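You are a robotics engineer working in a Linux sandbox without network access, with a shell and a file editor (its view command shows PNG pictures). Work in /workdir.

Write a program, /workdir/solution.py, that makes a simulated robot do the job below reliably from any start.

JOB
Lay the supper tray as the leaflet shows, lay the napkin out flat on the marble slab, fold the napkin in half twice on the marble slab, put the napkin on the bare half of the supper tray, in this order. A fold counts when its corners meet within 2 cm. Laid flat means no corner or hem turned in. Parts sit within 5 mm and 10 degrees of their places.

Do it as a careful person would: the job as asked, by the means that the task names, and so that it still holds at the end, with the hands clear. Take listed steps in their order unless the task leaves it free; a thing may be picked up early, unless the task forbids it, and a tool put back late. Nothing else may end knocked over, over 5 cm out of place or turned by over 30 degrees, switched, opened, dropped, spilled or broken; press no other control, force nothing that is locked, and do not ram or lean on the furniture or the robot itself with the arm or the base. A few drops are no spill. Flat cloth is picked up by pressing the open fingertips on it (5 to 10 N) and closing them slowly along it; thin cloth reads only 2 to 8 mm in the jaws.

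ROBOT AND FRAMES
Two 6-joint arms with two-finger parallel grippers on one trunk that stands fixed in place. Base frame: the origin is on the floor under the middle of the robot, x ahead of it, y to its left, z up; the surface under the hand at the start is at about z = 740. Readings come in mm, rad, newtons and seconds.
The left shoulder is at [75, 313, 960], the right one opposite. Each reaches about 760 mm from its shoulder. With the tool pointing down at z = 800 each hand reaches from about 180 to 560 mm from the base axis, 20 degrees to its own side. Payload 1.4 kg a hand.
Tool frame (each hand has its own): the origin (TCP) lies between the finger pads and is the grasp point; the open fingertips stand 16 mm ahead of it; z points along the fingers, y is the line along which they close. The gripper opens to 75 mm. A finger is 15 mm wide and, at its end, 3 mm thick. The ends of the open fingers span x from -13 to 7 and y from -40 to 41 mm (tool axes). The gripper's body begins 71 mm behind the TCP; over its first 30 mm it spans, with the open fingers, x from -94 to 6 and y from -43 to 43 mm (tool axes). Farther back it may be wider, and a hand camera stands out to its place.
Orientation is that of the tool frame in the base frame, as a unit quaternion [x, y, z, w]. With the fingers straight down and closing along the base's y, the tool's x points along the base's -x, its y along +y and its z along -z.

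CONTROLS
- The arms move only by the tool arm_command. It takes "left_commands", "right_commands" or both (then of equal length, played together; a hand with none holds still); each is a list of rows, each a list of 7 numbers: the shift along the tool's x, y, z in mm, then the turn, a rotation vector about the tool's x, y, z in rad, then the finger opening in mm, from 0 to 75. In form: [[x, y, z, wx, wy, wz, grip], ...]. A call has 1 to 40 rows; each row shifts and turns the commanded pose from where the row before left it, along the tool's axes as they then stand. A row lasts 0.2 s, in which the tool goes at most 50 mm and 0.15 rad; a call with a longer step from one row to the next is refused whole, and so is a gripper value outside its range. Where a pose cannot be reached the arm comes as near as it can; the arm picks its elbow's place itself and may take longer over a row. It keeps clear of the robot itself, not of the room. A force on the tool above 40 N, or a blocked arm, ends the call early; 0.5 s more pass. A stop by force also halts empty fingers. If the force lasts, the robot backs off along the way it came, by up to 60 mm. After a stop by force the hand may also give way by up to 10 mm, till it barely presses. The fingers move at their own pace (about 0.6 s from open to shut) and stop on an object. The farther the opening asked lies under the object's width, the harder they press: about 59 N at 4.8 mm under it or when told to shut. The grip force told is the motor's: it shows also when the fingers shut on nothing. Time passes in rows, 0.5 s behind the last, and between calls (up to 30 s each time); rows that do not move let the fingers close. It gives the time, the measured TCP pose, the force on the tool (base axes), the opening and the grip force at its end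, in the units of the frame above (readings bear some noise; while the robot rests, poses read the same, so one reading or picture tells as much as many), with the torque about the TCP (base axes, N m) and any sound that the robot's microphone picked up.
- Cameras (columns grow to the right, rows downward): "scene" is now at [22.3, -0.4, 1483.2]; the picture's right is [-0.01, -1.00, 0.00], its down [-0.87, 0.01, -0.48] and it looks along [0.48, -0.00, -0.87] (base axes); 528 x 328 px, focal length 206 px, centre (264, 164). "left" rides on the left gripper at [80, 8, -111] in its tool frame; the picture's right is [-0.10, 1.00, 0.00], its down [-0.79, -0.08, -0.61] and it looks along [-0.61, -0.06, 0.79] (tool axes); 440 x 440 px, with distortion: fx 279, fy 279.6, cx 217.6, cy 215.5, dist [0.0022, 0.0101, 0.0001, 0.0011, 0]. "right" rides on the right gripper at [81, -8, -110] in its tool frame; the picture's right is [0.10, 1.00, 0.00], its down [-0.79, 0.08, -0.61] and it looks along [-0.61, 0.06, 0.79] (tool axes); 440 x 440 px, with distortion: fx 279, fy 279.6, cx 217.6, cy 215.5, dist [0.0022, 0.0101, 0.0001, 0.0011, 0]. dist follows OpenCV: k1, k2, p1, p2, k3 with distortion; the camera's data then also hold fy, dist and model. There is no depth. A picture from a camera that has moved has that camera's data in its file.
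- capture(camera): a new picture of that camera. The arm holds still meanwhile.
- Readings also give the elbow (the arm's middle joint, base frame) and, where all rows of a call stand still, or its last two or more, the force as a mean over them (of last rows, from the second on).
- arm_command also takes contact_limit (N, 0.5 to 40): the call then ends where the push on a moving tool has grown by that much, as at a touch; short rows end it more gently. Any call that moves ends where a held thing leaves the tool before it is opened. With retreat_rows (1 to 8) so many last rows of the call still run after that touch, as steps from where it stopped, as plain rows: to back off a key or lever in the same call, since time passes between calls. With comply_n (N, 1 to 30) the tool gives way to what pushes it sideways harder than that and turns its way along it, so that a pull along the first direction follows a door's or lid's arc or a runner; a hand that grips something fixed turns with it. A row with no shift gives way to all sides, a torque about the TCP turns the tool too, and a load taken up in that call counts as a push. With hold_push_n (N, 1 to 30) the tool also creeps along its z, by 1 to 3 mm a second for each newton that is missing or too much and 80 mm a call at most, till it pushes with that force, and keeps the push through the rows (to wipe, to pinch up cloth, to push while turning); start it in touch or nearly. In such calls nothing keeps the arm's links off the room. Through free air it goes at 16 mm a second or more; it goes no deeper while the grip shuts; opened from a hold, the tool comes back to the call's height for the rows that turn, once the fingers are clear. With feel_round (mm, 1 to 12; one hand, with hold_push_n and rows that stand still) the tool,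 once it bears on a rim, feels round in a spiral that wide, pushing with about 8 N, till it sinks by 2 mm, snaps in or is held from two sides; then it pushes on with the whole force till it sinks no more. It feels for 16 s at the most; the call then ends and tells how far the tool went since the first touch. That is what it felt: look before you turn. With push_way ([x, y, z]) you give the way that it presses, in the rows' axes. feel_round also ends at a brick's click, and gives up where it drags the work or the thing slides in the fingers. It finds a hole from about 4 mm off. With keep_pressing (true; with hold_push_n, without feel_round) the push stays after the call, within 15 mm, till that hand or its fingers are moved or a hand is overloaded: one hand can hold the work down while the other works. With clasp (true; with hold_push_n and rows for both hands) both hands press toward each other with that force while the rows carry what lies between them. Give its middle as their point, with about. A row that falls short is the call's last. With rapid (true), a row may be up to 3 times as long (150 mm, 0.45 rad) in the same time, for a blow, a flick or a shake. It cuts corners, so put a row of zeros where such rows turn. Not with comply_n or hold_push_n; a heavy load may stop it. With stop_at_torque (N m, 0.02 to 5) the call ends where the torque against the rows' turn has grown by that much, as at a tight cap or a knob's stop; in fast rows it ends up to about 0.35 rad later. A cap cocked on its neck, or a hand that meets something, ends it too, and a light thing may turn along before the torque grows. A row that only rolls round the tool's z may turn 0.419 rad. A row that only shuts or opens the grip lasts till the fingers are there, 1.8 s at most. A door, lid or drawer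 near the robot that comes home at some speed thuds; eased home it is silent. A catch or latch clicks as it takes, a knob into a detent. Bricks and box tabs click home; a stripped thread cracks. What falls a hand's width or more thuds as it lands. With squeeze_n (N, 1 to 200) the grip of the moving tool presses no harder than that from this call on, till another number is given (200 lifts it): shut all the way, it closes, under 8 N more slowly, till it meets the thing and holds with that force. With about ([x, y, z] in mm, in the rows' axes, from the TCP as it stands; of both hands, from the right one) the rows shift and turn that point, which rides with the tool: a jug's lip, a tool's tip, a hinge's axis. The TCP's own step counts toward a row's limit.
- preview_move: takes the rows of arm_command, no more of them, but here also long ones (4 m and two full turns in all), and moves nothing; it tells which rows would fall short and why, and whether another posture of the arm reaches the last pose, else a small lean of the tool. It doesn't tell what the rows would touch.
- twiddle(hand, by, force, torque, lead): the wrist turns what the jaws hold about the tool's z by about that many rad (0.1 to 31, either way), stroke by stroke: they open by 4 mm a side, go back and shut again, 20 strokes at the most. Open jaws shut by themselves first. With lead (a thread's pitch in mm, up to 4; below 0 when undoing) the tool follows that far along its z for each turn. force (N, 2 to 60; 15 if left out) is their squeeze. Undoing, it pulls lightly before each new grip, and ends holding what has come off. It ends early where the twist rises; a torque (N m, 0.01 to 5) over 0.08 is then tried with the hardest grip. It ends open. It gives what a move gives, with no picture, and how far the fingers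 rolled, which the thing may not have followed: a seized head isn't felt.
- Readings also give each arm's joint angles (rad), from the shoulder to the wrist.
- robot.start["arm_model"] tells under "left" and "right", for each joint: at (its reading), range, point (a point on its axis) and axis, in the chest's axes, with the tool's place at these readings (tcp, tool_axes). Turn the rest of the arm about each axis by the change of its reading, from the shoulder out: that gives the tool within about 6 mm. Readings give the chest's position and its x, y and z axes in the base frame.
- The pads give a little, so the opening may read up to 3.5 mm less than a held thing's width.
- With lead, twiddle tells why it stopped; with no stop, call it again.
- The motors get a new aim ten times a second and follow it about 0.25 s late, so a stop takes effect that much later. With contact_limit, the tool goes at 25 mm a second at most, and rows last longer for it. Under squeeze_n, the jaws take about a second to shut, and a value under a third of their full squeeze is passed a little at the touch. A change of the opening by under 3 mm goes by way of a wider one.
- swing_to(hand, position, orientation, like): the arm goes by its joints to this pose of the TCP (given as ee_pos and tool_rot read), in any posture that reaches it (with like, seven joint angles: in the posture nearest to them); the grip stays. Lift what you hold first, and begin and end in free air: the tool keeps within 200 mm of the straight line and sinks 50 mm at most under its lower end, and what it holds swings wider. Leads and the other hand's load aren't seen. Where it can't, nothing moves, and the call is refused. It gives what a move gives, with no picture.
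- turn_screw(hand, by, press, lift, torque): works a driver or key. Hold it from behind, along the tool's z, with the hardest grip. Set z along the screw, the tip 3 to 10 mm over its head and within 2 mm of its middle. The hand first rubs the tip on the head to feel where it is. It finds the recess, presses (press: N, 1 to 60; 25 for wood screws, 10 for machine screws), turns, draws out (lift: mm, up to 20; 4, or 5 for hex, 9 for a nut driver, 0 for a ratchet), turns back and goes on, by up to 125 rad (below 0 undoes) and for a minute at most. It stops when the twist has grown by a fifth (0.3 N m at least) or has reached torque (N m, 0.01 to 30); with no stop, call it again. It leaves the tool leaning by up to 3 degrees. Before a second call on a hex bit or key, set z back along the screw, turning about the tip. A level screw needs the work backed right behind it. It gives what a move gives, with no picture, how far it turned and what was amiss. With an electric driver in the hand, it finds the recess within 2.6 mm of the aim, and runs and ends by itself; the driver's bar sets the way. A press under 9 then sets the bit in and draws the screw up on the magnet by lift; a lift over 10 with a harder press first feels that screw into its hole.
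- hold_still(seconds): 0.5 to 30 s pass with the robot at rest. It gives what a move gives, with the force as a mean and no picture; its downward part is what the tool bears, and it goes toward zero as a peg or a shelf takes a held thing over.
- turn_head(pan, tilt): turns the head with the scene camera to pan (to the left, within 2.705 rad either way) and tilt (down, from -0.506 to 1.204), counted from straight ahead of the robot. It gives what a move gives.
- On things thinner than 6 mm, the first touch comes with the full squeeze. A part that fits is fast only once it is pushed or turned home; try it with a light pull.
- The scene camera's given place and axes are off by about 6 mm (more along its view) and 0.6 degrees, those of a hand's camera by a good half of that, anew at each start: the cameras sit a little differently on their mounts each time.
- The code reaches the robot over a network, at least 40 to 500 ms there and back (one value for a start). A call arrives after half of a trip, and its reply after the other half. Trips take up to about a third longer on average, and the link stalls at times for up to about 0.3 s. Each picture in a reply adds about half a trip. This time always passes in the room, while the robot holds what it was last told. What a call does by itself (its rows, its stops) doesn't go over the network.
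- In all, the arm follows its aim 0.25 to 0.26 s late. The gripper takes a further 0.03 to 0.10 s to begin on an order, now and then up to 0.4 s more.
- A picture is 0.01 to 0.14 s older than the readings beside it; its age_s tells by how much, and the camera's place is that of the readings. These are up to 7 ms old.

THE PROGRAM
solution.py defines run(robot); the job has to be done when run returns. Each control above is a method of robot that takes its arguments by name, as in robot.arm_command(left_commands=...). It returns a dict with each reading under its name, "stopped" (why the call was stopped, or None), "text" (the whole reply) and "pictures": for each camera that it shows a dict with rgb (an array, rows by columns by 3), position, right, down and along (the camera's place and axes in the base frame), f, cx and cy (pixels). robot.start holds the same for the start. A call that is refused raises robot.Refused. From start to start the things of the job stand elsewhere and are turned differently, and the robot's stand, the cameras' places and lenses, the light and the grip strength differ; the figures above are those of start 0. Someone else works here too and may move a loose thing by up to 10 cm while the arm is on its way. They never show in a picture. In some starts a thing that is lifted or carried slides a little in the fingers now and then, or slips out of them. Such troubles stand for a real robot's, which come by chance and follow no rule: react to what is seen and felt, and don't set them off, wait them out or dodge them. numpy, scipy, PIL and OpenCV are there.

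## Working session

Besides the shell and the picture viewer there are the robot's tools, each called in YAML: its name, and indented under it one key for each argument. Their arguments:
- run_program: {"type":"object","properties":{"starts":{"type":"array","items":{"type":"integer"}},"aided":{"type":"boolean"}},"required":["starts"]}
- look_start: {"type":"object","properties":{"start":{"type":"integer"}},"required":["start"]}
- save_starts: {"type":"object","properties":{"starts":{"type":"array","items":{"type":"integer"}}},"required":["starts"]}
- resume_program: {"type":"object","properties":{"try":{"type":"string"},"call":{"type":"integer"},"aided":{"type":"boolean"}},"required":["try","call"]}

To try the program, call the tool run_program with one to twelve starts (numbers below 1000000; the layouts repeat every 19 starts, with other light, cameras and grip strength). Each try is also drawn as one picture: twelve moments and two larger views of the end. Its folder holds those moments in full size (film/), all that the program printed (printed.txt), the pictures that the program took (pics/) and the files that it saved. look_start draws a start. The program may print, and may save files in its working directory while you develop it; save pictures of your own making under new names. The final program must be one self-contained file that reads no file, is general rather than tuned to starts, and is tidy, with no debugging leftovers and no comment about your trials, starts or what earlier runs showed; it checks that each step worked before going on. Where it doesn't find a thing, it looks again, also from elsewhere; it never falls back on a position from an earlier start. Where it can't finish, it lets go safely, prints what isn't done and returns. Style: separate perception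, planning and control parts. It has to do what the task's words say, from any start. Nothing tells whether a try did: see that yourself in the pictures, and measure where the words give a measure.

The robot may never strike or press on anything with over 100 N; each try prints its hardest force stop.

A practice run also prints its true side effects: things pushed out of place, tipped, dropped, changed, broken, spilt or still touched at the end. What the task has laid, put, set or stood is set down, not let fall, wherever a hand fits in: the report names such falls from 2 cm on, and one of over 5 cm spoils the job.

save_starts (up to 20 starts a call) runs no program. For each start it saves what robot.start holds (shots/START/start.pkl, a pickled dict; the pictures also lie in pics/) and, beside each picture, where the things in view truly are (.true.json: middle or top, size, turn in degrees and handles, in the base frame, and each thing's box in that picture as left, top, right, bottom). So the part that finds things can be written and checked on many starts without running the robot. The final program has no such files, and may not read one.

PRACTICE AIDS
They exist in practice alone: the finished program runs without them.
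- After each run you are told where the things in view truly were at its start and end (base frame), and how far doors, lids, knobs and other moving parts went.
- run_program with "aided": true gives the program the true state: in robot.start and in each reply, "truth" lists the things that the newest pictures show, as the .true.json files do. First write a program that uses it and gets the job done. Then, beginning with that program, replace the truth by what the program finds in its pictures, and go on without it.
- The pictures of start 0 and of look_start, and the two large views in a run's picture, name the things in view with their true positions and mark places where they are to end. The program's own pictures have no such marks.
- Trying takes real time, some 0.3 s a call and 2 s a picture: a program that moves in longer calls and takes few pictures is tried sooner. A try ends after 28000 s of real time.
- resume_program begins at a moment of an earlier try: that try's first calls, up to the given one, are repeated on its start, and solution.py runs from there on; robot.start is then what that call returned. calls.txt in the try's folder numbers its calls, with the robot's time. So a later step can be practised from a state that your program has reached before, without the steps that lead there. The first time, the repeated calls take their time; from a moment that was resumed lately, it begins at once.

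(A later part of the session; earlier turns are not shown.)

```bash
cd /workdir/dev; cat p9_cloth.py p9z_job.py
```

```text
# ======================================================================================
# The job: the napkin
# ======================================================================================

TAUT = 9.0      # each hand is told to go this much farther than a held hem lets it


class HeldEdge:
    """An edge of the napkin in the fingers, on its way to its goals on the opposite edge.

    For each hand, leans tells how far its fingers are to point back along the cloth at the end, stubs how much
    cloth they hold, and motions how the cloth that it sees lying has turned and shifted since it was pinched."""

    ARC = (-110, 107, 0.2), (-63, 89, 0.55), (-31, 49, 0.9)

    def __init__(self, hands, arms, napkin, sources, goals, leans, stubs, aside):
        self.hands, self.arms, self.napkin, self.goals, self.leans, self.stubs = hands, arms, napkin, goals, leans, stubs
        self.ahead = unit((goals - sources).sum(0))
        self.across, self.sides = np.cross(UP, self.ahead), np.linspace(1, -1, len(arms))[:, None] * (len(arms) - 1)
        self.held = [about(UP, wrap(heading(self.ahead) - heading(arm.axes()[:, 1]), np.pi)) @ arm.axes() for arm in arms]
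        self.start, self.half = self.measure()
        self.aside = aside + (self.start - sources.mean(0)) @ self.across
        self.motions = []

    def measure(self):
        """The middle between the fingertips, on the table, and half their distance."""
        tips = at_height([arm.tips() + arm.miss() for arm in self.arms], TABLE_Z)
        return tips.mean(0), norm(tips[0] - tips[-1]) / 2

    def go(self, ends, forward, pull, path, step=10):
        """Follows rows of a way forward from the ends, a height and a share of the lean; two hands pull the hem taut."""
        leftward = np.cross(UP, forward)
        ends = ends + self.sides * (self.half + pull) * leftward
        self.hands.carry(self.arms, [[(end + d * forward + z * UP, about(leftward, share * lean) @ axes)
                                      for end, axes, lean in zip(ends, self.held, self.leans)] for d, z, share in path], step)

    def lift(self, path, drag):
        """Lifts the edge, which drags the cloth back by about that much, and gives the pictures taken there."""
        self.go(self.start, self.ahead, TAUT, path)
        self.half = self.measure()[1]
        views = [arm.look() for arm in self.arms]
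        self.motions = [self.napkin.motion(views, self.ahead, np.eye(3), -drag * self.ahead, min(7.5 + drag / 2.4, 40))] * len(views)
        return self.follow(views)

    def follow(self, views=None):
        views = views or [arm.look() for arm in self.arms]
        self.motions = [self.napkin.motion([view], self.ahead, *motion) for view, motion in zip(views, self.motions)]
        watched(self.napkin, self.motions, self.goals, self.arms)  #D
        return views

    def landing(self):
        """For each hand, the point on the middle line beside which it has to end; and the way forward there."""
        ends = np.array([spin @ goal + shift for goal, (spin, shift) in zip(self.goals, self.motions)])
        leftward = unit(ends[0] - ends[-1] + self.motions[0][0] @ self.across)
        forward = np.cross(leftward, UP)
        return ends.mean(0) + self.aside * leftward - np.outer(self.stubs, forward), forward

    def land(self, height, arc):
        if arc:
            self.go(*self.landing(), 2, arc)
            self.follow()
        self.go(*self.landing(), 2, [(-10, height + 10, 1), (-3, height, 1), (0, height, 1)], 5)
        for arm in self.arms:
            arm.settle(1.5, 3)

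    def inspect(self):
        """Pictures of the landed layer. Two hands take them themselves; a single one leans too much, so the other helps."""
        hands, views = self.hands, []
        if len(self.arms) == 2:
            return self.follow()
        points = at_height(hands.left.tips(), TABLE_Z) + np.array(combinations([-25, 20, 65], [-130, -60, 0], [10])).T
        with suppress(Trouble):
            views = hands.look_at(hands.right, points, 250, 0, most=1, make_way=False)
        hands.park(hands.right)
        return views

    def misses(self, corners):
        """By how much each held corner overshoots, and the edge lies too far to the left; a skew fold shifts it sideways."""
        found = [self.napkin.overshoot(view, spin @ corner + shift, spin @ self.ahead, *rest)
                 for view, (spin, shift), (corner, *rest) in zip(self.inspect(), self.motions, corners)]
        over, aside = np.clip(found or [[0, 0]], -22, 22).T
        return over, aside[0] if len(over) == 1 else (over[1] - over[0]) / 4

    def lay_over(self, height, corners):
        """Takes the edge over to the opposite one, anew until it fits the corners there, and lets it go.

        Gives where the held points lie, and the way they came."""
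        self.land(height, self.ARC)
        for tolerance in (4, 5, 7):
            over, aside = self.misses(corners)
            plog('miss', np.round(over), round(aside), tp(self.arms))  #D
            if max(np.abs(over).max(), abs(aside)) < tolerance:
                break
            self.stubs, self.aside = self.stubs + 0.9 * over, self.aside - 0.9 * aside
            self.land(height, [self.ARC[k] for k in (2, 1, 2)] * int(max(*over, abs(aside)) > 3))
        else:  #D
            plog('miss', *map(np.round, self.misses(corners)), tp(self.arms))  #D
        ends, forward = self.landing()
        self.hands.let_slip(self.arms, forward)
        return ends + np.outer(self.stubs, forward) + self.sides * self.half * np.cross(UP, forward), forward

    def lay_back(self):
        self.go(self.start, self.ahead, 2, [(30, 50, 0), (0, 11, 0)])
        self.hands.let_go(self.arms, -self.ahead, 10)


class NapkinWork:
    """Corners are counted anticlockwise from the near right one."""

    def __init__(self, hands, table, tray):
        self.hands, self.slab, self.tray = hands, table.slab.middle, tray
        self.turned, self.mishaps = False, 0
        board_edge = table.board.middle[1] - np.abs(table.board.axes[1]) @ table.board.half
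        left = min(self.slab[1] + 15, self.slab[1] / 2 + 112, board_edge - 160)
        self.middle = at_height([max(402, self.slab[0] - 42), max(left, self.slab[1] - 30)], TABLE_Z)

    def look(self, middle=None, half=(165, 165)):
        """Looks where the napkin should be; if it isn't all there, looks again where it is seen."""
        hands, middle = self.hands, self.middle if middle is None else middle
        for _ in range(2):
            hands.park(hands.right)
            points = middle + np.array(combinations(*np.outer(half, np.linspace(-1, 1, 7)), [0])).T
            views = hands.look_at(hands.left, points, 130 + 1.45 * max(half), 0)
            self.views = views  #D
            try:
                self.napkin = Napkin(views, middle, self.tray)
                if self.napkin.all_seen:
                    break
            except Trouble:
                middle = at_height(self.slab - [0, 110, 0], TABLE_Z)
                self.napkin = Napkin(hands.look_over(middle - [220, 380, 0], middle + [220, 380, 0]), middle, self.tray, 420)
            P('AGAIN', self.napkin.middle - middle)  #D
            middle = at_height(self.napkin.middle, middle[2])
        return self.napkin

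    def plan_hems(self, takes, laters, bite=28.0, dip=0.5):
        """Pinches for the left hand or for both. A take is a corner, its neighbour, and the distance from the corner.

        The inner finger comes down a bite from the hem; after a mishap the pinch is varied."""
        bite, dip, further = np.array([bite, dip, 0]) + [(0, 0, 0), (0, 0, 4), (4, -1, 8), (-3, 1.5, 0)][self.mishaps % 4]
        hems = [self.napkin.hem_point(corner, toward, distance + further) for corner, toward, distance in takes]
        wishes = [(point + (bite / 2 - 6) * inward, inward, later) for (point, inward), later in zip(hems, laters)]
        return self.hands.plan_touches(self.hands.both[:len(takes)], wishes, pinch_track(bite + 12, bite / 2 - 1, dip))

    def lay_down(self, arm):
        hands, closing = self.hands, way(heading(arm.axes()[:, 1]))
        outward = closing * np.sign(closing @ (arm.tips() - self.napkin.middle))
        if arm.tips()[2] > TABLE_Z + 60:
            outward = unit([-1, 0.7 if arm is hands.left else -0.7, 0])
            hands.park(hands.other(arm))
            hands.carry([arm], [[(self.middle + d * outward + z * UP, arm.axes())] for d, z in ((-60, 240), (130, 12))], 20)
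        hands.let_go([arm], outward)

    def put_down(self):
        """After a mishap: a hand that still holds cloth lays it down, and both hands rise."""
        for arm in sorted(self.hands.both, key=Arm.holds):
            if arm.holds():
                with suppress(Trouble):
                    self.lay_down(arm)
            if arm.holds() or arm.tips()[2] < TABLE_Z + 65:
                arm.set_grip([15, 30, 45])
                with suppress(Trouble):
                    self.hands.shift([arm], 55 * UP, 12)

    def draw_out(self):
        """Pulls the crumpled napkin by its far left part, so that two corners lie apart and within reach."""
        hands, arms, napkin = self.hands, [self.hands.left], self.napkin
        inward = unit(napkin.middle - napkin.corners[2])
        point = napkin.corners[2] + 30 * inward
        hands.pinch(arms, hands.plan_touches(arms, [(point, inward, None)], pinch_track(50, 1, 0), 1))
        pull = self.middle + [70, 112, 0] - point
        hands.glide(arms, [0.1 * pull + 20 * UP, 0.95 * pull + 20 * UP, pull], 15)
        hands.glide(arms, [30 * UP, 80 * UP], 10, [15, 30, 45])

    def plan_spread(self, first, second, insets):
        chord = wrap(heading(self.napkin.corners[first] - self.napkin.corners[second]) - np.pi / 2)
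        takes = [(first, second, insets[0]), (second, first, insets[1])]
        inwards = np.array([heading(self.napkin.hem_point(*take)[1]) for take in takes])
        turns = -chord - wrap(inwards - chord, np.pi)
        laters = [(self.middle + [-120, y, 0], angle, 0) for y, angle in zip((110, -110), inwards + turns)]
        return self.plan_hems(takes, laters), turns, NAPKIN_SIDE - sum(insets)

    def spread(self):
        """Lifts the napkin by two corners, lets it hang with a taut hem and lays it down toward the robot."""
        hands, arms, middle = self.hands, self.hands.both, self.middle
        plan, turns, width = self.choose_spread()
        starts, held = hands.pinch(arms, plan)
        between, centre = starts[0] - starts[1], starts.mean(0)
        chord, half = wrap(heading(between) - np.pi / 2), norm(between) / 2 + 4

        def station(point, share=1.0):
            across = half * way((1 - share) * chord + np.pi / 2)
            return [(point + side * across, about(UP, share * turned) @ axes) for side, turned, axes in zip((1, -1), turns, held)]

        above, hang = at_height(centre + 70 * unit(self.napkin.middle - centre), 880), middle + [80, 0, 300]
        hands.carry(arms, [station(above, 0), station(at_height((above + middle) / 2, 980), 0.4),
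                           station(middle + [20, 0, 290], 0.8), station(hang)], 25)
        while (arms[1].miss() - arms[0].miss())[1] / 2 < TAUT - 2 and half < width / 2 + TAUT:
            half = min(half + 8, width / 2 + TAUT)
            hands.carry(arms, [station(hang)], 6)
        path = [(168, 295), (166, 266), (105, 242), (22, 158), (-58, 78), (-122, 10)]
        hands.carry(arms, [station(middle + [x, 0, z]) for x, z in path], 15)
        hands.let_go(arms, way(np.pi), length=37)
        self.turned = self.napkin.area > 0.6 * NAPKIN_SIDE ** 2

    def turn_hem_out(self):
        """Both hands scoop the near hem outward, where it has fallen back over the cloth."""
        hems = [self.napkin.hem_point(*take) for take in ((3, 0, 40), (0, 3, 40))]
        depths = np.clip((NAPKIN_SIDE - self.napkin.sides()[[2, 0]]) / 2 + 24, 36, 50)
        self.hands.smooth(self.hands.both, [(point + depth * inward, -inward) for (point, inward), depth in zip(hems, depths)], SCOOP)

    def stroke(self, point, outward, *manner):
        """Strokes with the nearer hand, or with the other if that one can't."""
        for arm in self.hands.nearer_first(point):
            try:
                self.hands.park(self.hands.other(arm))
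                return self.hands.smooth([arm], [(point, outward)], *manner)
            except Trouble as trouble:
                P("TROUBLE stroke", trouble)  #D
                self.put_down()

    def iron_corner(self, corner, dent):
        (point, first), (_, second) = [self.napkin.hem_point(corner, (corner + side) % 4, 0) for side in (1, -1)]
        inward = unit(first + second)
        self.stroke(point + max(48, 1.6 * dent + 12) * inward, -inward)

    def iron_corners(self):
        for corner, dent in enumerate(self.napkin.dents()[0]):
            if dent > 12:
                self.iron_corner(corner, dent)

    def lay_flat(self, steps=()):
        steps, self.turned = list(steps), False
        for _ in range(14):
            napkin = self.look()
            right, far, left, near = napkin.sides() / NAPKIN_SIDE
            if self.turned and napkin.is_spread() and steps[-2:] != [self.iron_corners] * 2:
                if napkin.dents()[0].max() < (20 if steps[-1] == self.iron_corners else 12):
                    return
                steps.append(self.iron_corners)
            elif 0 < self.mishaps < 3 and steps[-1] == self.draw_out and napkin.area < 0.37 * NAPKIN_SIDE ** 2:
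                steps.append(self.draw_out)
            elif self.mishaps and norm(napkin.middle - self.middle) > 70 / self.mishaps and steps[-1] != self.centre:
                steps.append(self.centre)
            elif not steps or napkin.area < 0.6 * NAPKIN_SIDE ** 2 and steps[-3:] == [self.spread] * 3:
                steps.append(self.draw_out)
            elif min(far, near) > 0.92 and 0.76 < min(right, left) < 0.93 and steps[-2:] != [self.turn_hem_out] * 2:
                steps.append(self.turn_hem_out)
            else:
                steps.append(self.spread)
            P("STEP", steps[-1].__name__)  #D
            self.attempt(steps[-1])
        raise Trouble("the napkin doesn't lie flat")

    def slide(self, shift):
        """Presses both fingertips on the napkin's leading side and draws it along."""
        napkin, ahead = self.napkin, unit(shift)
        point = napkin.middle + 0.55 * min(((napkin.hull - napkin.middle) @ ahead).max(), 160) * ahead
        P('SLIDE', shift)  #D
        self.hands.smooth([self.hands.left], [(point, ahead)], np.array([[0, 0, 0, 50], [norm(shift), 0, 0, 50]]))

    def centre(self):
        self.slide(self.middle - self.napkin.middle)

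    def attempt(self, step):
        try:
            step()
            self.mishaps = 0
        except Trouble as trouble:
            P("TROUBLE", trouble, [a.stopped for a in self.hands.both])  #D
            self.mishaps += 1
            self.put_down()
        return not self.mishaps

    def choose_spread(self):
        napkin = self.napkin
        crumpled = napkin.area < 0.6 * NAPKIN_SIDE ** 2
        for first, second in [(3, 0), (1, 0), (0, 1)] if crumpled else [(1, 0), (0, 1), (3, 0)]:
            try:
                return self.plan_spread(first, second, (32, 12) if crumpled else (12, 12))
            except Trouble:
                continue
        raise Trouble("no two corners are within reach")

    def take_edge(self, takes, bite, dip, leans, stubs, aside):
        """Pinches an edge that is to be laid on the opposite one."""
        hands, arms = self.hands, self.hands.both[:len(takes)]
        sources, goals = np.swapaxes([self.napkin.counterparts(*take) for take in takes], 0, 1)
        laters = [(0.15 * source + 0.85 * goal + 20 * UP, heading(goal - source), 2 * (len(arms) == 1))
                  for source, goal in zip(sources, goals)]
        hands.pinch(arms, self.plan_hems(takes, laters, bite, dip))
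        if max(arm.opening for arm in arms) > 5.5:
            raise Trouble("the cloth is wedged between the fingertips")
        return HeldEdge(hands, arms, self.napkin, sources, goals, leans, stubs, aside)

    def make_room(self, near, half):
        """Slides the napkin away from the robot and from the tray's rim, if the fingers don't get at its edges."""
        lacking = at_height([near, self.tray.pose[0][1] + 155, 0] - self.napkin.frame().min(0), 0)
        if lacking.max() > 18:
            shift = np.maximum(lacking, 0)
            self.slide(shift)
            self.look(self.napkin.middle + shift, half)

    def fold_away(self):
        """The first fold: both hands take the near hem to the far one."""
        hands, self.flat = self.hands, self.napkin.weave
        self.make_room(258, (165, 165))
        edge = self.take_edge([(3, 0, 17), (0, 3, 15)], bite=29, dip=0.5, leans=(0.45, 0), stubs=(20, 34), aside=6.5)
        back = np.clip(edge.start[0] - 215, 0, 65)
        edge.lift([(0, 25, 0), (-0.4 * back, 60, 0.3), (-back, 76, 0.6), (50 - back, 92, 0.2)], drag=back + 18)
        weave = self.napkin.weave
        hems, forward = edge.lay_over(18, [(weave.place(weave.corners[far]), side, weave.margins(near)) for far, side, near in ((2, 1, 3), (1, -1, 0))])
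        self.attempt(lambda: hands.smooth(hands.both, [(hem - 60 * forward + UP, forward) for hem in hems]))
        self.look(hems.mean(0) - 70 * forward, (95, 165))
        P('STAGE fold1')  #D

    def hang_out(self):
        """Lifts the halved napkin by its fold, so that a turned hem drops out, and lays it down again."""
        hands, arms = self.hands, self.hands.both
        hems = [self.napkin.hem_point(*take) for take in ((3, 0, 18), (0, 3, 18))]
        plan = hands.plan_touches(arms, [(point + 5 * inward, inward, None) for point, inward in hems], pinch_track(42, 17, 1.5))
        starts, held = hands.pinch(arms, plan, 9)
        ahead = unit(hems[0][1] + hems[1][1])
        ends = starts + np.outer([TAUT, -TAUT], np.cross(UP, ahead))
        path = (0, 25), (25, 84), (84, 150), (160, 150), (158, 128), (97, 104), (50, 60), (0, 12)
        hands.carry(arms, [[(end + d * ahead + z * UP, axes) for end, axes in zip(ends, held)] for d, z in path], 12)
        hands.let_go(arms, -ahead, 12, 34)
        self.look(self.napkin.middle, (95, 165))
        P('STAGE fold1')  #D

    def fold_leftward(self):
        """The second fold: the left hand takes both layers of the right edge to the left one."""
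        self.make_room(0, (95, 165))
        napkin = self.napkin
        right, _, left, _ = napkin.sides()
        edge = self.take_edge([(0, 1, min(right, left + 8) - 61)], bite=39, dip=2, leans=[1.1], stubs=[39], aside=-2)
        if self.hands.left.opening < 1.85 and self.mishaps < 2:
            raise Trouble("the fingers hold one layer only")
        if napkin.still_lies(*edge.lift([(0, 25, 0), (30, 62, 0), (80, 85, 0)], drag=9), 0):
            edge.lay_back()
            raise Trouble("a layer of the napkin stayed behind")
        (hem,), forward = edge.lay_over(25, [(napkin.frame()[2], -1, self.flat.margins(1)[::-1])])
        self.look(hem - 70 * forward, (95, 95))
        P('STAGE fold2')  #D
        self.iron_open_corner()

    def iron_open_corner(self):
        napkin = self.napkin
        point, inward = napkin.hem_point(2, 3, 25)
        outward = unit(0.6 * np.cross(UP, inward) - inward)
        for distance in (115, 55) if napkin.evenness(2, 65, 85) < 0.27 else (60,):
            self.stroke(point - distance * outward + 2 * UP, outward)
        self.look(napkin.middle + 15 * outward, (95, 95))
        P('STAGE ironed', self.napkin.is_folded(2))  #D

    def even_up(self):
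        """Works the top layer outward where it stays short of the lower ones."""
        for _ in range(3):
            gap, point, inward = max((self.napkin.shortfall(toward, self.flat) for toward in (1, 3)), key=lambda found: found[0])
            if not 13 < gap < 45:
                break
            plog('even', round(gap), np.round(inward[:2]))  #D
            self.stroke(point + (gap + 11 - min(gap, 18) / 2) * inward + UP, -inward, shuffle_track(min(gap, 18)), 9)
            self.look(self.napkin.middle, (95, 95))
            P('STAGE even')  #D

    def move_to_tray(self):
        """Takes the folded napkin by its closed corner and draws it over the tray's rim."""
        hands, arms, frame, bare = self.hands, [self.hands.left], self.napkin.frame(), self.tray.point([-58, 5, 0])
        inward, ahead = unit(frame[2] - frame[0]), way(-0.75 * np.pi)
        wish = frame[0] + 13 * inward, inward, (bare, heading(-ahead), 0)
        (start,), (held,) = hands.pinch(arms, hands.plan_touches(arms, [wish], pinch_track(48, 24, 2), 10))
        held = about(UP, wrap(heading(-ahead) - heading(inward))) @ held
        goal = at_height(bare + 73 * ahead, TABLE_Z)
        bend = goal - 70 * ahead + 46 * UP
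        for point in [start + [0, -20, 40], bend + [0, 120, 0], bend, goal + 20 * UP]:
            if point[1] < start[1] or point[2] < TABLE_Z + 30:
                hands.carry(arms, [[(point, held)]], 12)
                plog('carried', tp(arms))  #D
        hands.let_go(arms, ahead, 19, 30)

    def fold_twice(self):
        """Tells whether the folds look even."""
        steps = []
        for _ in range(12):
            napkin = self.napkin
            if napkin.is_folded(2):
                self.even_up()
                return True
            if napkin.is_spread():
                steps.append(self.fold_away)
            elif napkin.misshape(1) < 45:
                uneven = steps[-1:] == [self.fold_away] and not napkin.is_folded(1)
                steps.append(self.hang_out if uneven else self.fold_leftward)
            elif napkin.area > 0.4 * NAPKIN_SIDE ** 2:
                self.lay_flat([self.fold_away])
                continue
            elif steps.count(self.iron_open_corner) < 2:
                steps.append(self.iron_open_corner)
            else:
                return False
            if not self.attempt(steps[-1]):
                self.look(napkin.middle)
        raise Trouble("the napkin can't be folded")

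    def put_on(self, tray):
        self.tray, bare = tray, tray.point([-64, 0, TRAY_FLOOR])
        self.look(self.napkin.middle, (95, 95))
        for _ in range(4):
            moved = self.attempt(self.move_to_tray)
            napkin = self.look(bare if moved else self.napkin.middle, (95, 95))
            P('STAGE tray', napkin.middle - bare, napkin.sides())  #D
            if np.abs(napkin.middle - bare)[:2].max() < 38:
                return
        raise Trouble("the napkin isn't on the tray's bare half")


# ======================================================================================
# The job as a whole
# ======================================================================================

# The first pictures: the hand's bearing, reach, height, roll, tilt and opening.
SURVEY = {"right": [(45, 300, 985, 0, 0, 75), (30, 400, 930, 60, 0, 75), (60, 380, 985, -20, 15, 0), (75, 380, 960, -70, 0, 75),
                    (55, 330, 930, 20, -8, 0), (15, 280, 985, 40, 0, 75), (0, 260, 985, 0, 0, 75)],
          "left": [(70, 250, 985, 0, 0, 0), (52, 370, 985, -10, 12, 0), (40, 390, 950, -75, 0, 75), (30, 250, 985, 0, 0, 0),
                   (15, 380, 985, 0, 15, 0), (-5, 400, 930, 70, 0, 75), (-25, 250, 985, 0, 0, 0), (-45, 400, 950, 50, 0, 75),
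                   (-25, 340, 890, 0, -15, 75), (10, 330, 990, -60, 0, 75)]}


def survey(hands):
    """Looks over the table with both hands and calibrates the arms by these pictures."""
    calibration, views = Calibration([arm.model for arm in hands.both]), []
    hands.travel(hands.left, hands.polar(hands.left, *SURVEY["left"][0][:5]), 0)
    for arm in (hands.right, hands.left):
        own = []
        for *pose, opening in SURVEY[arm.side]:
            hands.travel(arm, hands.polar(arm, *pose), opening)
            own.append(arm.look())
            calibration.add(own[-1])
        calibration.tips[arm.side] = find_fingertips([view for view in own if view.opening > 70])
        arm.model.white = find_white(own)
        views += own
    calibration.solve()
    table = Table(views)
    calibration.decks = [table.board, Box(table.tray.middle - 7 * UP, [160, 105, 4], table.tray.axes)]
    calibration.solve((2, 1.2, 0.8, 0.6, 0.6, 0.6))
    DEV.note('models', **{a.side: dict(errors=a.model.errors) for a in hands.both})  #D
    return Table(views), views


def run(robot):
    hands, reason = Hands(robot), "the napkin's corners don't seem to meet"
    undone = ["lay the tray", "lay the napkin flat", "fold it twice", "put it on the tray", "check the tray"]
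    try:
        table, views = survey(hands)
        tray_work = TrayWork(hands, table, views)
        tray_work.lay_all()
        undone.remove("lay the tray")
        napkin_work = NapkinWork(hands, table, tray_work.tray)
        napkin_work.lay_flat()
        undone.remove("lay the napkin flat")
        if napkin_work.fold_twice():
            undone.remove("fold it twice")
        tray_work.check_all()
        napkin_work.put_on(tray_work.tray)
        undone.remove("put it on the tray")
        tray_work.check_all()
        undone.remove("check the tray")
    except (Trouble, robot.Refused) as trouble:
        reason = trouble
    finally:
        hands.withdraw()
    if undone:
        print(f"Not done: {', '.join(undone)} ({reason})")
    finish(hands, tray_work)  #D
```

```bash
cd /workdir/dev; cat p3_napkin.py p5_clothplan.py
```

```text
# ======================================================================================
# Perception: the napkin
# ======================================================================================

NAPKIN_SIDE, FOLDED_WIDTH = 288.0, 141.0
CHECKS, CHECK_PITCH = 12, 23.3      # whole dark checks along a side, and their spacing


class Napkin:
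    """The napkin's outline from above, and its four outermost corners, anticlockwise from the near right one."""

    def __init__(self, views, middle, tray, reach=260):
        grid = Grid(middle - reach, middle + reach)
        points = grid.points(middle[2] + 3)
        red, seen = mosaic(views, points, lambda view: view.redness)
        red = seen * (red - np.median(red[seen & (np.abs(red) < 0.12)]))
        self.tray = tray
        cloth = self.cover(views, red, points, 1)
        outlines = cv2.findContours(cloth, cv2.RETR_EXTERNAL, cv2.CHAIN_APPROX_NONE)[0]
        outline = max(outlines, key=cv2.contourArea, default=None)
        if outline is None or cv2.contourArea(outline) < 5000:
            raise Trouble("the napkin is not in view")
        self.grid, self.area, self.pattern = grid, cv2.contourArea(outline), blur(cloth_shade(red), 1.5)
        self.looks = cloth_looks(red, cloth, 1)
        self.all_seen = cv2.erode(np.uint8(seen), disc(4))[outline[:, 0, 1], outline[:, 0, 0]].mean() > 0.94
        self.outline = at_height(grid.place(outline[:, 0]), TABLE_Z)
        self.hull = at_height(grid.place(cv2.convexHull(outline)[:, 0]), TABLE_Z)
        self.corners = widest_four(self.hull)
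        self.middle = self.corners.mean(0)
        self.weave = Weave(grid, red, self.frame())

    def cover(self, views, red, points, step):
        """1 where the napkin lies, on a grid of that step. The tray is as red as its stripes, but more yellow.

        The laid half of the tray is left out, for the spoon is as red as the checks."""
        yellow, _ = mosaic(views, points, lambda view: view.warmth - view.redness - view.model.white @ [1, -1])
        tray = (self.tray.box().distance(points) < 14) & (yellow > 0.22)
        red = red * (self.tray.box([110, 0, 11], [60, 100, 11]).distance(points) > 0)
        cloth = np.uint8(red > np.where(tray, 0.55, 0.1)) & cv2.dilate(np.uint8(red > 0.6), disc(22 // step))
        return cv2.morphologyEx(cv2.erode(cloth, disc(1 // step)), cv2.MORPH_CLOSE, disc(12 // step))

    def box(self):
        return Box((self.hull.min(0) + self.hull.max(0)) / 2, np.ptp(self.hull, axis=0) / 2 + [-10, -10, 55])

    def edge(self, start, end, low, high):
        """A point and the direction of the outline between low and high mm along the way from start to end."""
        ahead = unit(end - start)
        inward = np.cross(UP, ahead) * np.sign(np.cross(ahead, self.middle - start)[2])
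        along, across = (self.outline - start) @ ahead, (self.outline - start) @ inward
        stops = np.linspace(low, high, 24)
        depth = np.array([across[np.abs(along - stop) < 4].min(initial=99) for stop in stops])
        slope = np.median((depth[12:] - depth[:12]) / (stops[12] - stops[0]))
        return start + np.median(depth - slope * stops) * inward, unit(ahead + slope * inward)

    def frame(self):
        """Where the corners would be if the four sides ran straight on."""
        sides = zip(self.corners, np.roll(self.corners, -1, 0))
        lines = [self.edge(a, b, 0.08 * norm(b - a), 0.92 * norm(b - a)) for a, b in sides]
        return np.array([crossing(*lines[k - 1], *lines[k]) for k in range(4)])

    def hem_point(self, corner, toward, distance):
        """The point of the edge at that distance from a corner, and the way inward there."""
        if self.weave.is_whole():
            return self.weave.hem_point(corner, toward, distance)
        start, end, other = self.corners[[corner, toward, (2 * corner - toward) % 4]]
        point, ahead = self.edge(start, end, max(distance - 25, 4), distance + 35)
        meeting = crossing(point, ahead, *self.edge(start, other, 4, 40))
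        inward = np.cross(UP, ahead) * np.sign(np.cross(end - start, self.middle - start)[2])
        return point + (distance + np.clip((meeting - point) @ ahead, -6, 6)) * ahead, inward

    def counterparts(self, corner, toward, distance):
        """A point of an edge, and the point of the opposite edge on which a fold has to lay it."""
        if self.weave.is_whole():
            return [self.hem_point(*edge, distance)[0] for edge in ((corner, toward), ((2 * corner - toward) % 4, (corner + 2) % 4))]
        point = self.frame()[[corner, toward]].mean(0)
        return [point, 2 * self.frame().mean(0) - point]

    def dents(self):
        """How far the outline stays from each corner of the weave, and from each of its hems."""
        rim = np.array([[self.weave.place(at) for at in row] for row in np.linspace(self.weave.corners, np.roll(self.weave.corners, -1, 0), 13)])
        gaps = norm(rim[:, :, None] - self.outline).min(-1)
        return gaps[0], gaps[2:-2].max(0)

    def sides(self):
        frame = self.frame()
        return norm(np.roll(frame, -1, 0) - frame)

    def is_spread(self):
        return self.weave.is_whole() and self.dents()[1].max() < 14 and self.sides()[0] > 275

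    def evenness(self, corner, *distances):
        """How plainly the checks show on the way in from a corner: about 0.45 where the cloth is smooth."""
        frame = self.frame()
        ways = unit(frame[[(corner + 1) % 4, corner - 1]] - frame[corner])
        patch = Grid([-24, -24], [24, 24]).points(0).reshape(-1, 3)
        shades = sample(self.pattern, self.grid.pixel(frame[corner] + np.outer(distances, unit(ways.sum(0)))[:, None] + patch))
        shades = unit(shades - shades.mean(1, keepdims=True)) / len(patch) ** 0.5
        return np.abs(shades @ np.exp(2j * np.pi * patch @ self.weave.ways.T / CHECK_PITCH ** 2)).min()

    def misshape(self, times):
        """How far the sides are from those of a napkin folded so many times."""
        return np.abs(self.sides() - np.tile([NAPKIN_SIDE / 2, NAPKIN_SIDE / times], 2) - 2).max()

    def is_folded(self, times):
        return self.misshape(times) < 20 and min(self.evenness(corner, 65, 85) for corner in (times, 2)) > 0.2

    def shortfall(self, toward, flat):
        """How far the top layer of four stays inside the outline beside the open corner, that point, and the way inward.

        flat is the weave as it was before the napkin was folded."""
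        hems = flat.corners[1] * [1, -1]
        expected = self.weave.number(self.frame().mean(0)) + [2.95, 2.9]
        number = hems + np.round(expected - hems) + unit(flat.corners[toward] - flat.corners[2])
        point, inward = self.hem_point(2, toward, CHECK_PITCH + 4)
        return (self.weave.place(number) - point) @ inward, point, inward

    def still_lies(self, view, corner):
        """Whether the view shows cloth where that corner lay."""
        patch = self.frame()[corner] + 30 * unit(self.middle - self.frame()[corner])
        red, seen = mosaic([view], Grid(patch - 20, patch + 20, 2).points(), lambda view: view.redness)
        return seen.mean() > 0.3 and (red[seen] > 0.5).mean() > 0.1

    def glimpse(self, view, ahead, spin, shift):
        """Points on and around the cloth that a hand sees ahead of it, moved back by a motion, and their shades."""
        points = self.grid.points(TABLE_Z + 3)[::2, ::2]
        now = points @ spin.T + shift
        red, seen = redness_at(view, now)
        seen = cv2.erode(np.uint8(seen), disc(3)) & cv2.dilate(np.uint8(self.looks[::2, ::2] > 1), disc(20)) > 0
        seen &= ((now - view.tool[0] - view.tool[1] @ TIPS) @ ahead > 12) & (norm(now - view.place) < 1.9 * (view.place[2] - TABLE_Z))
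        some = slice(None, None, seen.sum() // 600 + 1)
        return points[seen][some], cloth_looks(red, self.cover([view], red, now, 2), 2)[seen][some]

    def misfit(self, places, shades, pivot, tried):
        """How ill the shades fit under each tried motion: a shift in x and y, and a turn about the pivot."""
        fits = []
        for part in np.array_split(tried, 16):
            before = (places - pivot - at_height(part, 0)[:, None]) @ about(UP, part[:, 2]) + pivot
            fits.append(np.abs(sample(self.looks, self.grid.pixel(before)) - shades).mean(1))
        return np.concatenate(fits) + 0.02 * ((tried / [30, 30, 0.1]) ** 2).sum(1)

    def motion(self, views, ahead, spin, shift, reach=11):
        """Renews the turn and shift that the cloth has made, by its checks and its edge, within reach of the known one."""
        glimpses = [self.glimpse(view, ahead, spin, shift) for view in views]
        glimpses = [(places, shades) for places, shades in glimpses if len(places) > 240]
        if not glimpses:
            return spin, shift
        pivot, best = np.vstack([places for places, _ in glimpses]).mean(0), np.zeros(3)
        for steps, count in (([3.6, 3.6, 0.015 + reach / 3000], int(reach / 3.6)), ([0.6, 0.6, 0.005], 3)):
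            tried = best + np.array(combinations(*[np.arange(-n, n + 1) for n in (count, count, 4)])).T * steps
            best = tried[sum(self.misfit(*glimpse, pivot, tried) for glimpse in glimpses).argmin()]
        more = about(UP, best[2])
        return spin @ more, shift + spin @ (pivot + at_height(best, 0) - more @ pivot)

    def overshoot(self, view, corner, forward, side, margins):
        """How far forward and to the left of a lower corner the held layer's corner would end, if that is plain.

        side is 1 for a left corner, -1 for a right one; margins lie between the last checks and the two hems.
        The checks leave whole pitches open; the fold's place and the layer's turn settle these."""
        axes, middle = np.array([forward, np.cross(UP, forward), UP]), np.array([-87, -45 * side, 9])
        local = Grid([-100, -30], [35, 30]).points(0)
        points = corner + (middle + local) @ axes
        red, seen = redness_at(view, points)
        cloth = self.cover([view], red, points, 1)
        inner = (cv2.erode(cloth & seen, disc(5)) > 0) & (local[..., 0] > -35)
        first = cloth.argmax(0)
        first = first[(first > 3) & seen[first - 3, np.arange(len(first))]]
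        if inner.sum() < 1500 or len(first) < 15:
            P('blind', inner.sum(), len(first))  #D
            return np.zeros(2)
        plain, offsets, turns = np.transpose([stripes(local[inner], cloth_shade(red[inner]), angle) for angle in (0, np.pi / 2)])
        rough = np.array([1.7 * (np.median(local[first, 0, 0]) + middle[0] + FOLDED_WIDTH), 85 * turns[1]])
        fine = wrap(middle[:2] + offsets + margins * [1, side] - [0, middle[0] * turns[1]] - rough, CHECK_PITCH)
        P('over', np.round(rough + fine), 'rough', np.round(rough), 'turns', np.degrees(turns), np.round(100 * plain))  #D
        return (rough + fine * (1 - (2 * fine / CHECK_PITCH) ** 6)) * (plain.min() > 0.17)


class Weave:
    """The whole dark checks of the top layer, numbered away from the robot and to the left."""

    def __init__(self, grid, red, frame):
        soft = blur(np.minimum(red, 0.7), 3)
        points = at_height(grid.place(np.argwhere((soft == cv2.dilate(soft, disc(7))) & (soft > 0.42))[:, ::-1]), TABLE_Z)
        if not len(points):
            raise Trouble("the napkin's checks are not in view")
        ways = self.ways = CHECK_PITCH * unit([frame[1] + frame[2] - frame[0] - frame[3], frame[2] + frame[3] - frame[0] - frame[1]])
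        reached = [norm(points - frame.mean(0)).argmin()]
        numbers = [np.zeros(2)]
        for check, number in zip(reached, numbers):
            for step in np.vstack([np.eye(2), -np.eye(2)]):
                misses = norm(points - points[check] - step @ ways)
                if misses.min() < 6 and misses.argmin() not in reached:
                    reached.append(misses.argmin())
                    numbers.append(number + step)
        self.points, self.numbers = points[reached], np.array(numbers)
        self.numbers -= [max(range(1 - CHECKS, 1), key=lambda first: ((line >= first) & (line < first + CHECKS)).sum())
                         for line in self.numbers.T]
        self.count = ((self.numbers >= 0) & (self.numbers < CHECKS)).all(1).sum()
        (near, far), (right, left) = [self.hems(grid, soft, axis) for axis in (0, 1)]
        self.corners = np.array([[near, right], [far, right], [far, left], [near, left]])

    def hems(self, grid, soft, axis):
        """The numbers of two opposite hems: one lies half a pitch out, the other runs through a further row of checks."""
        low, high = [sample(soft, grid.pixel([self.place(np.roll([row, along], axis)) for along in range(CHECKS)])).mean()
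                     for row in (-0.85, CHECKS - 0.15)]
        return (-0.95, CHECKS - 0.5) if low > high else (-0.5, CHECKS - 0.05)

    def margins(self, corner):
        return CHECK_PITCH * np.abs(self.corners[corner] - np.clip(self.corners[corner], 0, CHECKS - 1))

    def is_whole(self):
        return self.count > CHECKS * (CHECKS - 1) + 4

    def number(self, point):
        return self.numbers[0] + self.ways @ (point - self.points[0]) / CHECK_PITCH ** 2

    def place(self, number):
        """Where the cloth at these numbers would lie if it ran on flat from the inner checks nearby."""
        offsets = self.numbers - number
        far = norm(offsets) + 9 * ((self.numbers < 1) | (self.numbers > CHECKS - 2)).any(1)
        weights = np.exp(-(far - far.min()) ** 2 / 8)[:, None]
        return np.linalg.lstsq(np.c_[offsets, 1 + 0 * far] * weights, self.points * weights, rcond=None)[0][2]

    def hem_point(self, corner, toward, distance):
        along = unit(self.corners[toward] - self.corners[corner])
        point, further = [self.place(self.corners[corner] + along * (distance / CHECK_PITCH + more)) for more in (0, 3)]
        return point, np.cross(UP, unit(further - point)) * (1 if toward == (corner + 1) % 4 else -1)


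def redness_at(view, points):
    """How much redder than the marble the points look, and which of them are seen."""
    red, seen = mosaic([view], points, lambda view: view.redness)
    return seen * (red - np.median(view.redness[(view.clear > 0) & (np.abs(view.redness) < 0.12)])), seen


def stripes(places, shades, angle):
    """The best fitting stripes that follow one another at about that angle: how plain they are, their offset and turn."""
    turns = np.radians(np.arange(-16, 17))
    waves = unit(shades - shades.mean()) @ np.exp(2j * np.pi * places @ way(angle + turns).T / CHECK_PITCH) / len(shades) ** 0.5
    best = np.abs(waves).argmax()
    return abs(waves[best]), np.angle(waves[best]) / (2 * np.pi) * CHECK_PITCH, turns[best]


def cloth_shade(redness):
    """0 on the marble, 0.4 on the napkin's pink stripes and 1 on its dark checks."""
    return np.interp(redness, [0.03, 0.14, 0.7], [0, 0.4, 1])


def cloth_looks(redness, cover, step):
    """The shade, raised all over the napkin so that its edge counts for more than its checks."""
    return blur(cover * (1.5 + cloth_shade(redness)), 1.5 / step)


def crossing(first, first_way, second, second_way):
    sine = np.cross(first_way, second_way)[2]
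    return first + first_way * np.cross(second - first, second_way)[2] / (sine if abs(sine) > 0.05 else np.inf)


def widest_four(hull):
    """The four points of a convex outline that span the largest area."""
    height = np.cross((hull[None] - hull[:, None])[:, :, None], (hull[None] - hull[:, None])[:, None])[..., 2]
    a, c = np.unravel_index((height.max(2) - height.min(2)).argmax(), height.shape[:2])
    corners = hull[[a, height[a, c].argmin(), c, height[a, c].argmax()]]
    return np.roll(corners, -corners.sum(1).argmin(), 0)


# ======================================================================================
# Planning: hands on the cloth
# ======================================================================================

PINCH_OPENING = 40.0


def pinch_track(opening=PINCH_OPENING, slide=13.0, dip=0.5):
    """A track has rows of: the hand's way ahead, its rise, the lean that lowers the hind finger, and the opening."""
    return np.array([[0, 0, dip / opening, opening], [slide, 0, dip / opening, 0]])


def shuffle_track(gap):
    """The front finger stands on a lower layer that shows by this gap; the hind one draws the top layer toward it."""
    opening, closing = gap + 13, gap + 4
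    return np.array([[0, 0, 0, opening], [closing / 2, 0, 0, opening - closing]])


STROKE = np.array([[0, 0, 0.05, 0], [9, 0, 0.05, 10], [45, 0, 0.05, 70]])
SCOOP = np.array([[0, 0, 0.03, 0], [11, 0, 0.03, 17], [21, 6, 0.3, 38], [31, 6, 0.22, 55], [41, 1, 0.04, 73]])


def touch_options(model, point, ahead, later, track, solids, weight):
    """Costs and motor angles (hovering, just above, along the track) of the ways to touch at a point, best first.

    The fingers are to move along ahead. later is a place where they must be able to move along another heading,
    that heading, and the cost of having to lean otherwise there."""
    pleat = heading(ahead) + np.pi / 2
    yaw, tilt = combinations(pleat + np.radians(np.arange(-180, 180, 7.5)), np.radians(np.arange(-20, 50, 5.0)))
    stops = np.vstack([track[0], track[0], track, track[-1]])
    stops[[0, 1, -1], 1] += 14
    axes = about(way(pleat + wrap(yaw - pleat, np.pi))[:, None], -stops[:, 2]) @ tool_axes(yaw, tilt)[:, None]
    places = point + stops[:, :2] @ [ahead, UP] - axes @ TIPS
    places[:, 0] -= 52 * axes[:, 0, :, 2]
    q, good = model.solve(places, axes)
    cost = np.abs(tilt) + tilt ** 2 + 0.15 * q[:, 1, 5] ** 2 + weight * np.abs(wrap(yaw - pleat, np.pi))
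    if later is not None:
        place, later_yaw = later[0], yaw + later[1] - heading(ahead)
        then, reached = model.solve(place - tool_axes(later_yaw, tilt) @ TIPS, tool_axes(later_yaw, tilt))
        roll = wrap(later_yaw - model.kin.bearing(place))
        cost = cost + 4 * np.maximum(np.abs(roll) - 1.85, 0) + later[2] * ~(reached & (then[:, 2] > 0.75) & (tilt > -0.1))
    q, cost = q[good.all(1), :-1], cost[good.all(1)]
    room = np.min([arm_clearance(model, q[:, k], opening, solids) for k, opening in enumerate(stops[:-1, 3])], 0)
    order = np.argsort(np.where(room > 3, cost, np.inf))[:(room > 3).sum()]
    return cost[order], q[order]


def best_together(models, options):
    """The cheapest of each arm's options such that the arms stay well apart; None if there is none."""
    if not all(len(cost) for cost, _ in options):
        return None
    if len(models) == 1:
        return [options[0][1][0]]
    coarse = np.r_[0, 1, 28:30, 30:39:2, 39:42, 44:55]
    (first, radii), (second, _) = [model.balls(q[:150], PINCH_OPENING, False) for model, (_, q) in zip(models, options)]
    first, second, radii = first[..., coarse, :], second[..., coarse, :], radii[coarse]
    costs = options[0][0][:150, None] + options[1][0][:150]
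    order, best, choice = np.argsort(costs, axis=None), np.inf, None
    for start in range(0, len(order), 300):
        a, b = np.unravel_index(order[start:start + 300], costs.shape)
        if costs[a[0], b[0]] >= best:
            break
        spare = gap_between(first[a], radii, second[b], radii).min(1) - ARM_GAP
        total = costs[a, b] + np.where(spare > 6, np.maximum(30 - spare, 0) / 60, np.inf)
        if total.min() < best:
            best, choice = total.min(), [options[0][1][a[total.argmin()]], options[1][1][b[total.argmin()]]]
    return choice


def plan_touches(models, wishes, track, solids, weight=3.0):
    """Each arm's motor angles, and the openings, for wishes of a point, a way ahead and a later need."""
    found = best_together(models, [touch_options(model, *wish, track, solids, weight) for model, wish in zip(models, wishes)])
    if not found:
        raise Trouble("the napkin can't be reached there")
    return found, track[:, 3]


def plan_carry(models, starts, stations, solids, step):
    """Paths that take the fingertips through stations (a point and wanted axes for each hand), leaning as needed."""
    twist, lean, aside = combinations(np.radians([-90, -60, -40, -25, -12, 0, 12, 25, 40, 60, 90]),
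                                      np.radians(np.arange(-36, 79, 6)), np.radians([-30, -15, 0, 15, 30]))
    paths = [[q] for q in starts]
    for station in stations:
        options = []
        for model, path, (point, wanted) in zip(models, paths, station):
            place, before = model.pose(path[-1])
            bearing = model.kin.bearing(point)
            axes = about(way(bearing), aside) @ about(way(bearing - np.pi / 2), lean) @ about(UP, twist) @ wanted
            spin = turn_vector(before.T @ axes)
            share = np.array([[1 / 3], [2 / 3], [1.0]])
            axes = before @ turn(spin[:, None] * share)
            tips = place + before @ TIPS
            q, good = model.solve(tips + (point - tips) * share - axes @ TIPS, axes)
            cost = 1.3 * np.abs(twist) + 0.6 * np.hypot(lean, aside) + 0.3 * norm(spin) + 2 * np.maximum(0.75 - q[:, -1, 2], 0)
            q, cost = q[good.all(1)], cost[good.all(1)]
            cost = cost + np.where(arm_clearance(model, q, PINCH_OPENING, solids).min(1) > 4, 0, np.inf)
            order = np.argsort(cost)[:np.isfinite(cost).sum()]
            options.append((cost[order], q[order]))
        found = best_together(models, options)
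        if not found:
            P("carry", np.round(station[0][0]), [len(c) for c, _ in options])  #D
            raise Trouble("the napkin can't be carried there")
        ends = [q[-1] for q in found]
        lines = [np.array([path[-1], *straight_path(model, path[-1], [model.pose(end)], step)])
                 for model, path, end in zip(models, paths, ends)]
        for path, line in zip(paths, lines):
            path += list(resample(line, np.arange(len(line)), max(map(len, lines)))[1:])
    return [path[1:] for path in paths]
```

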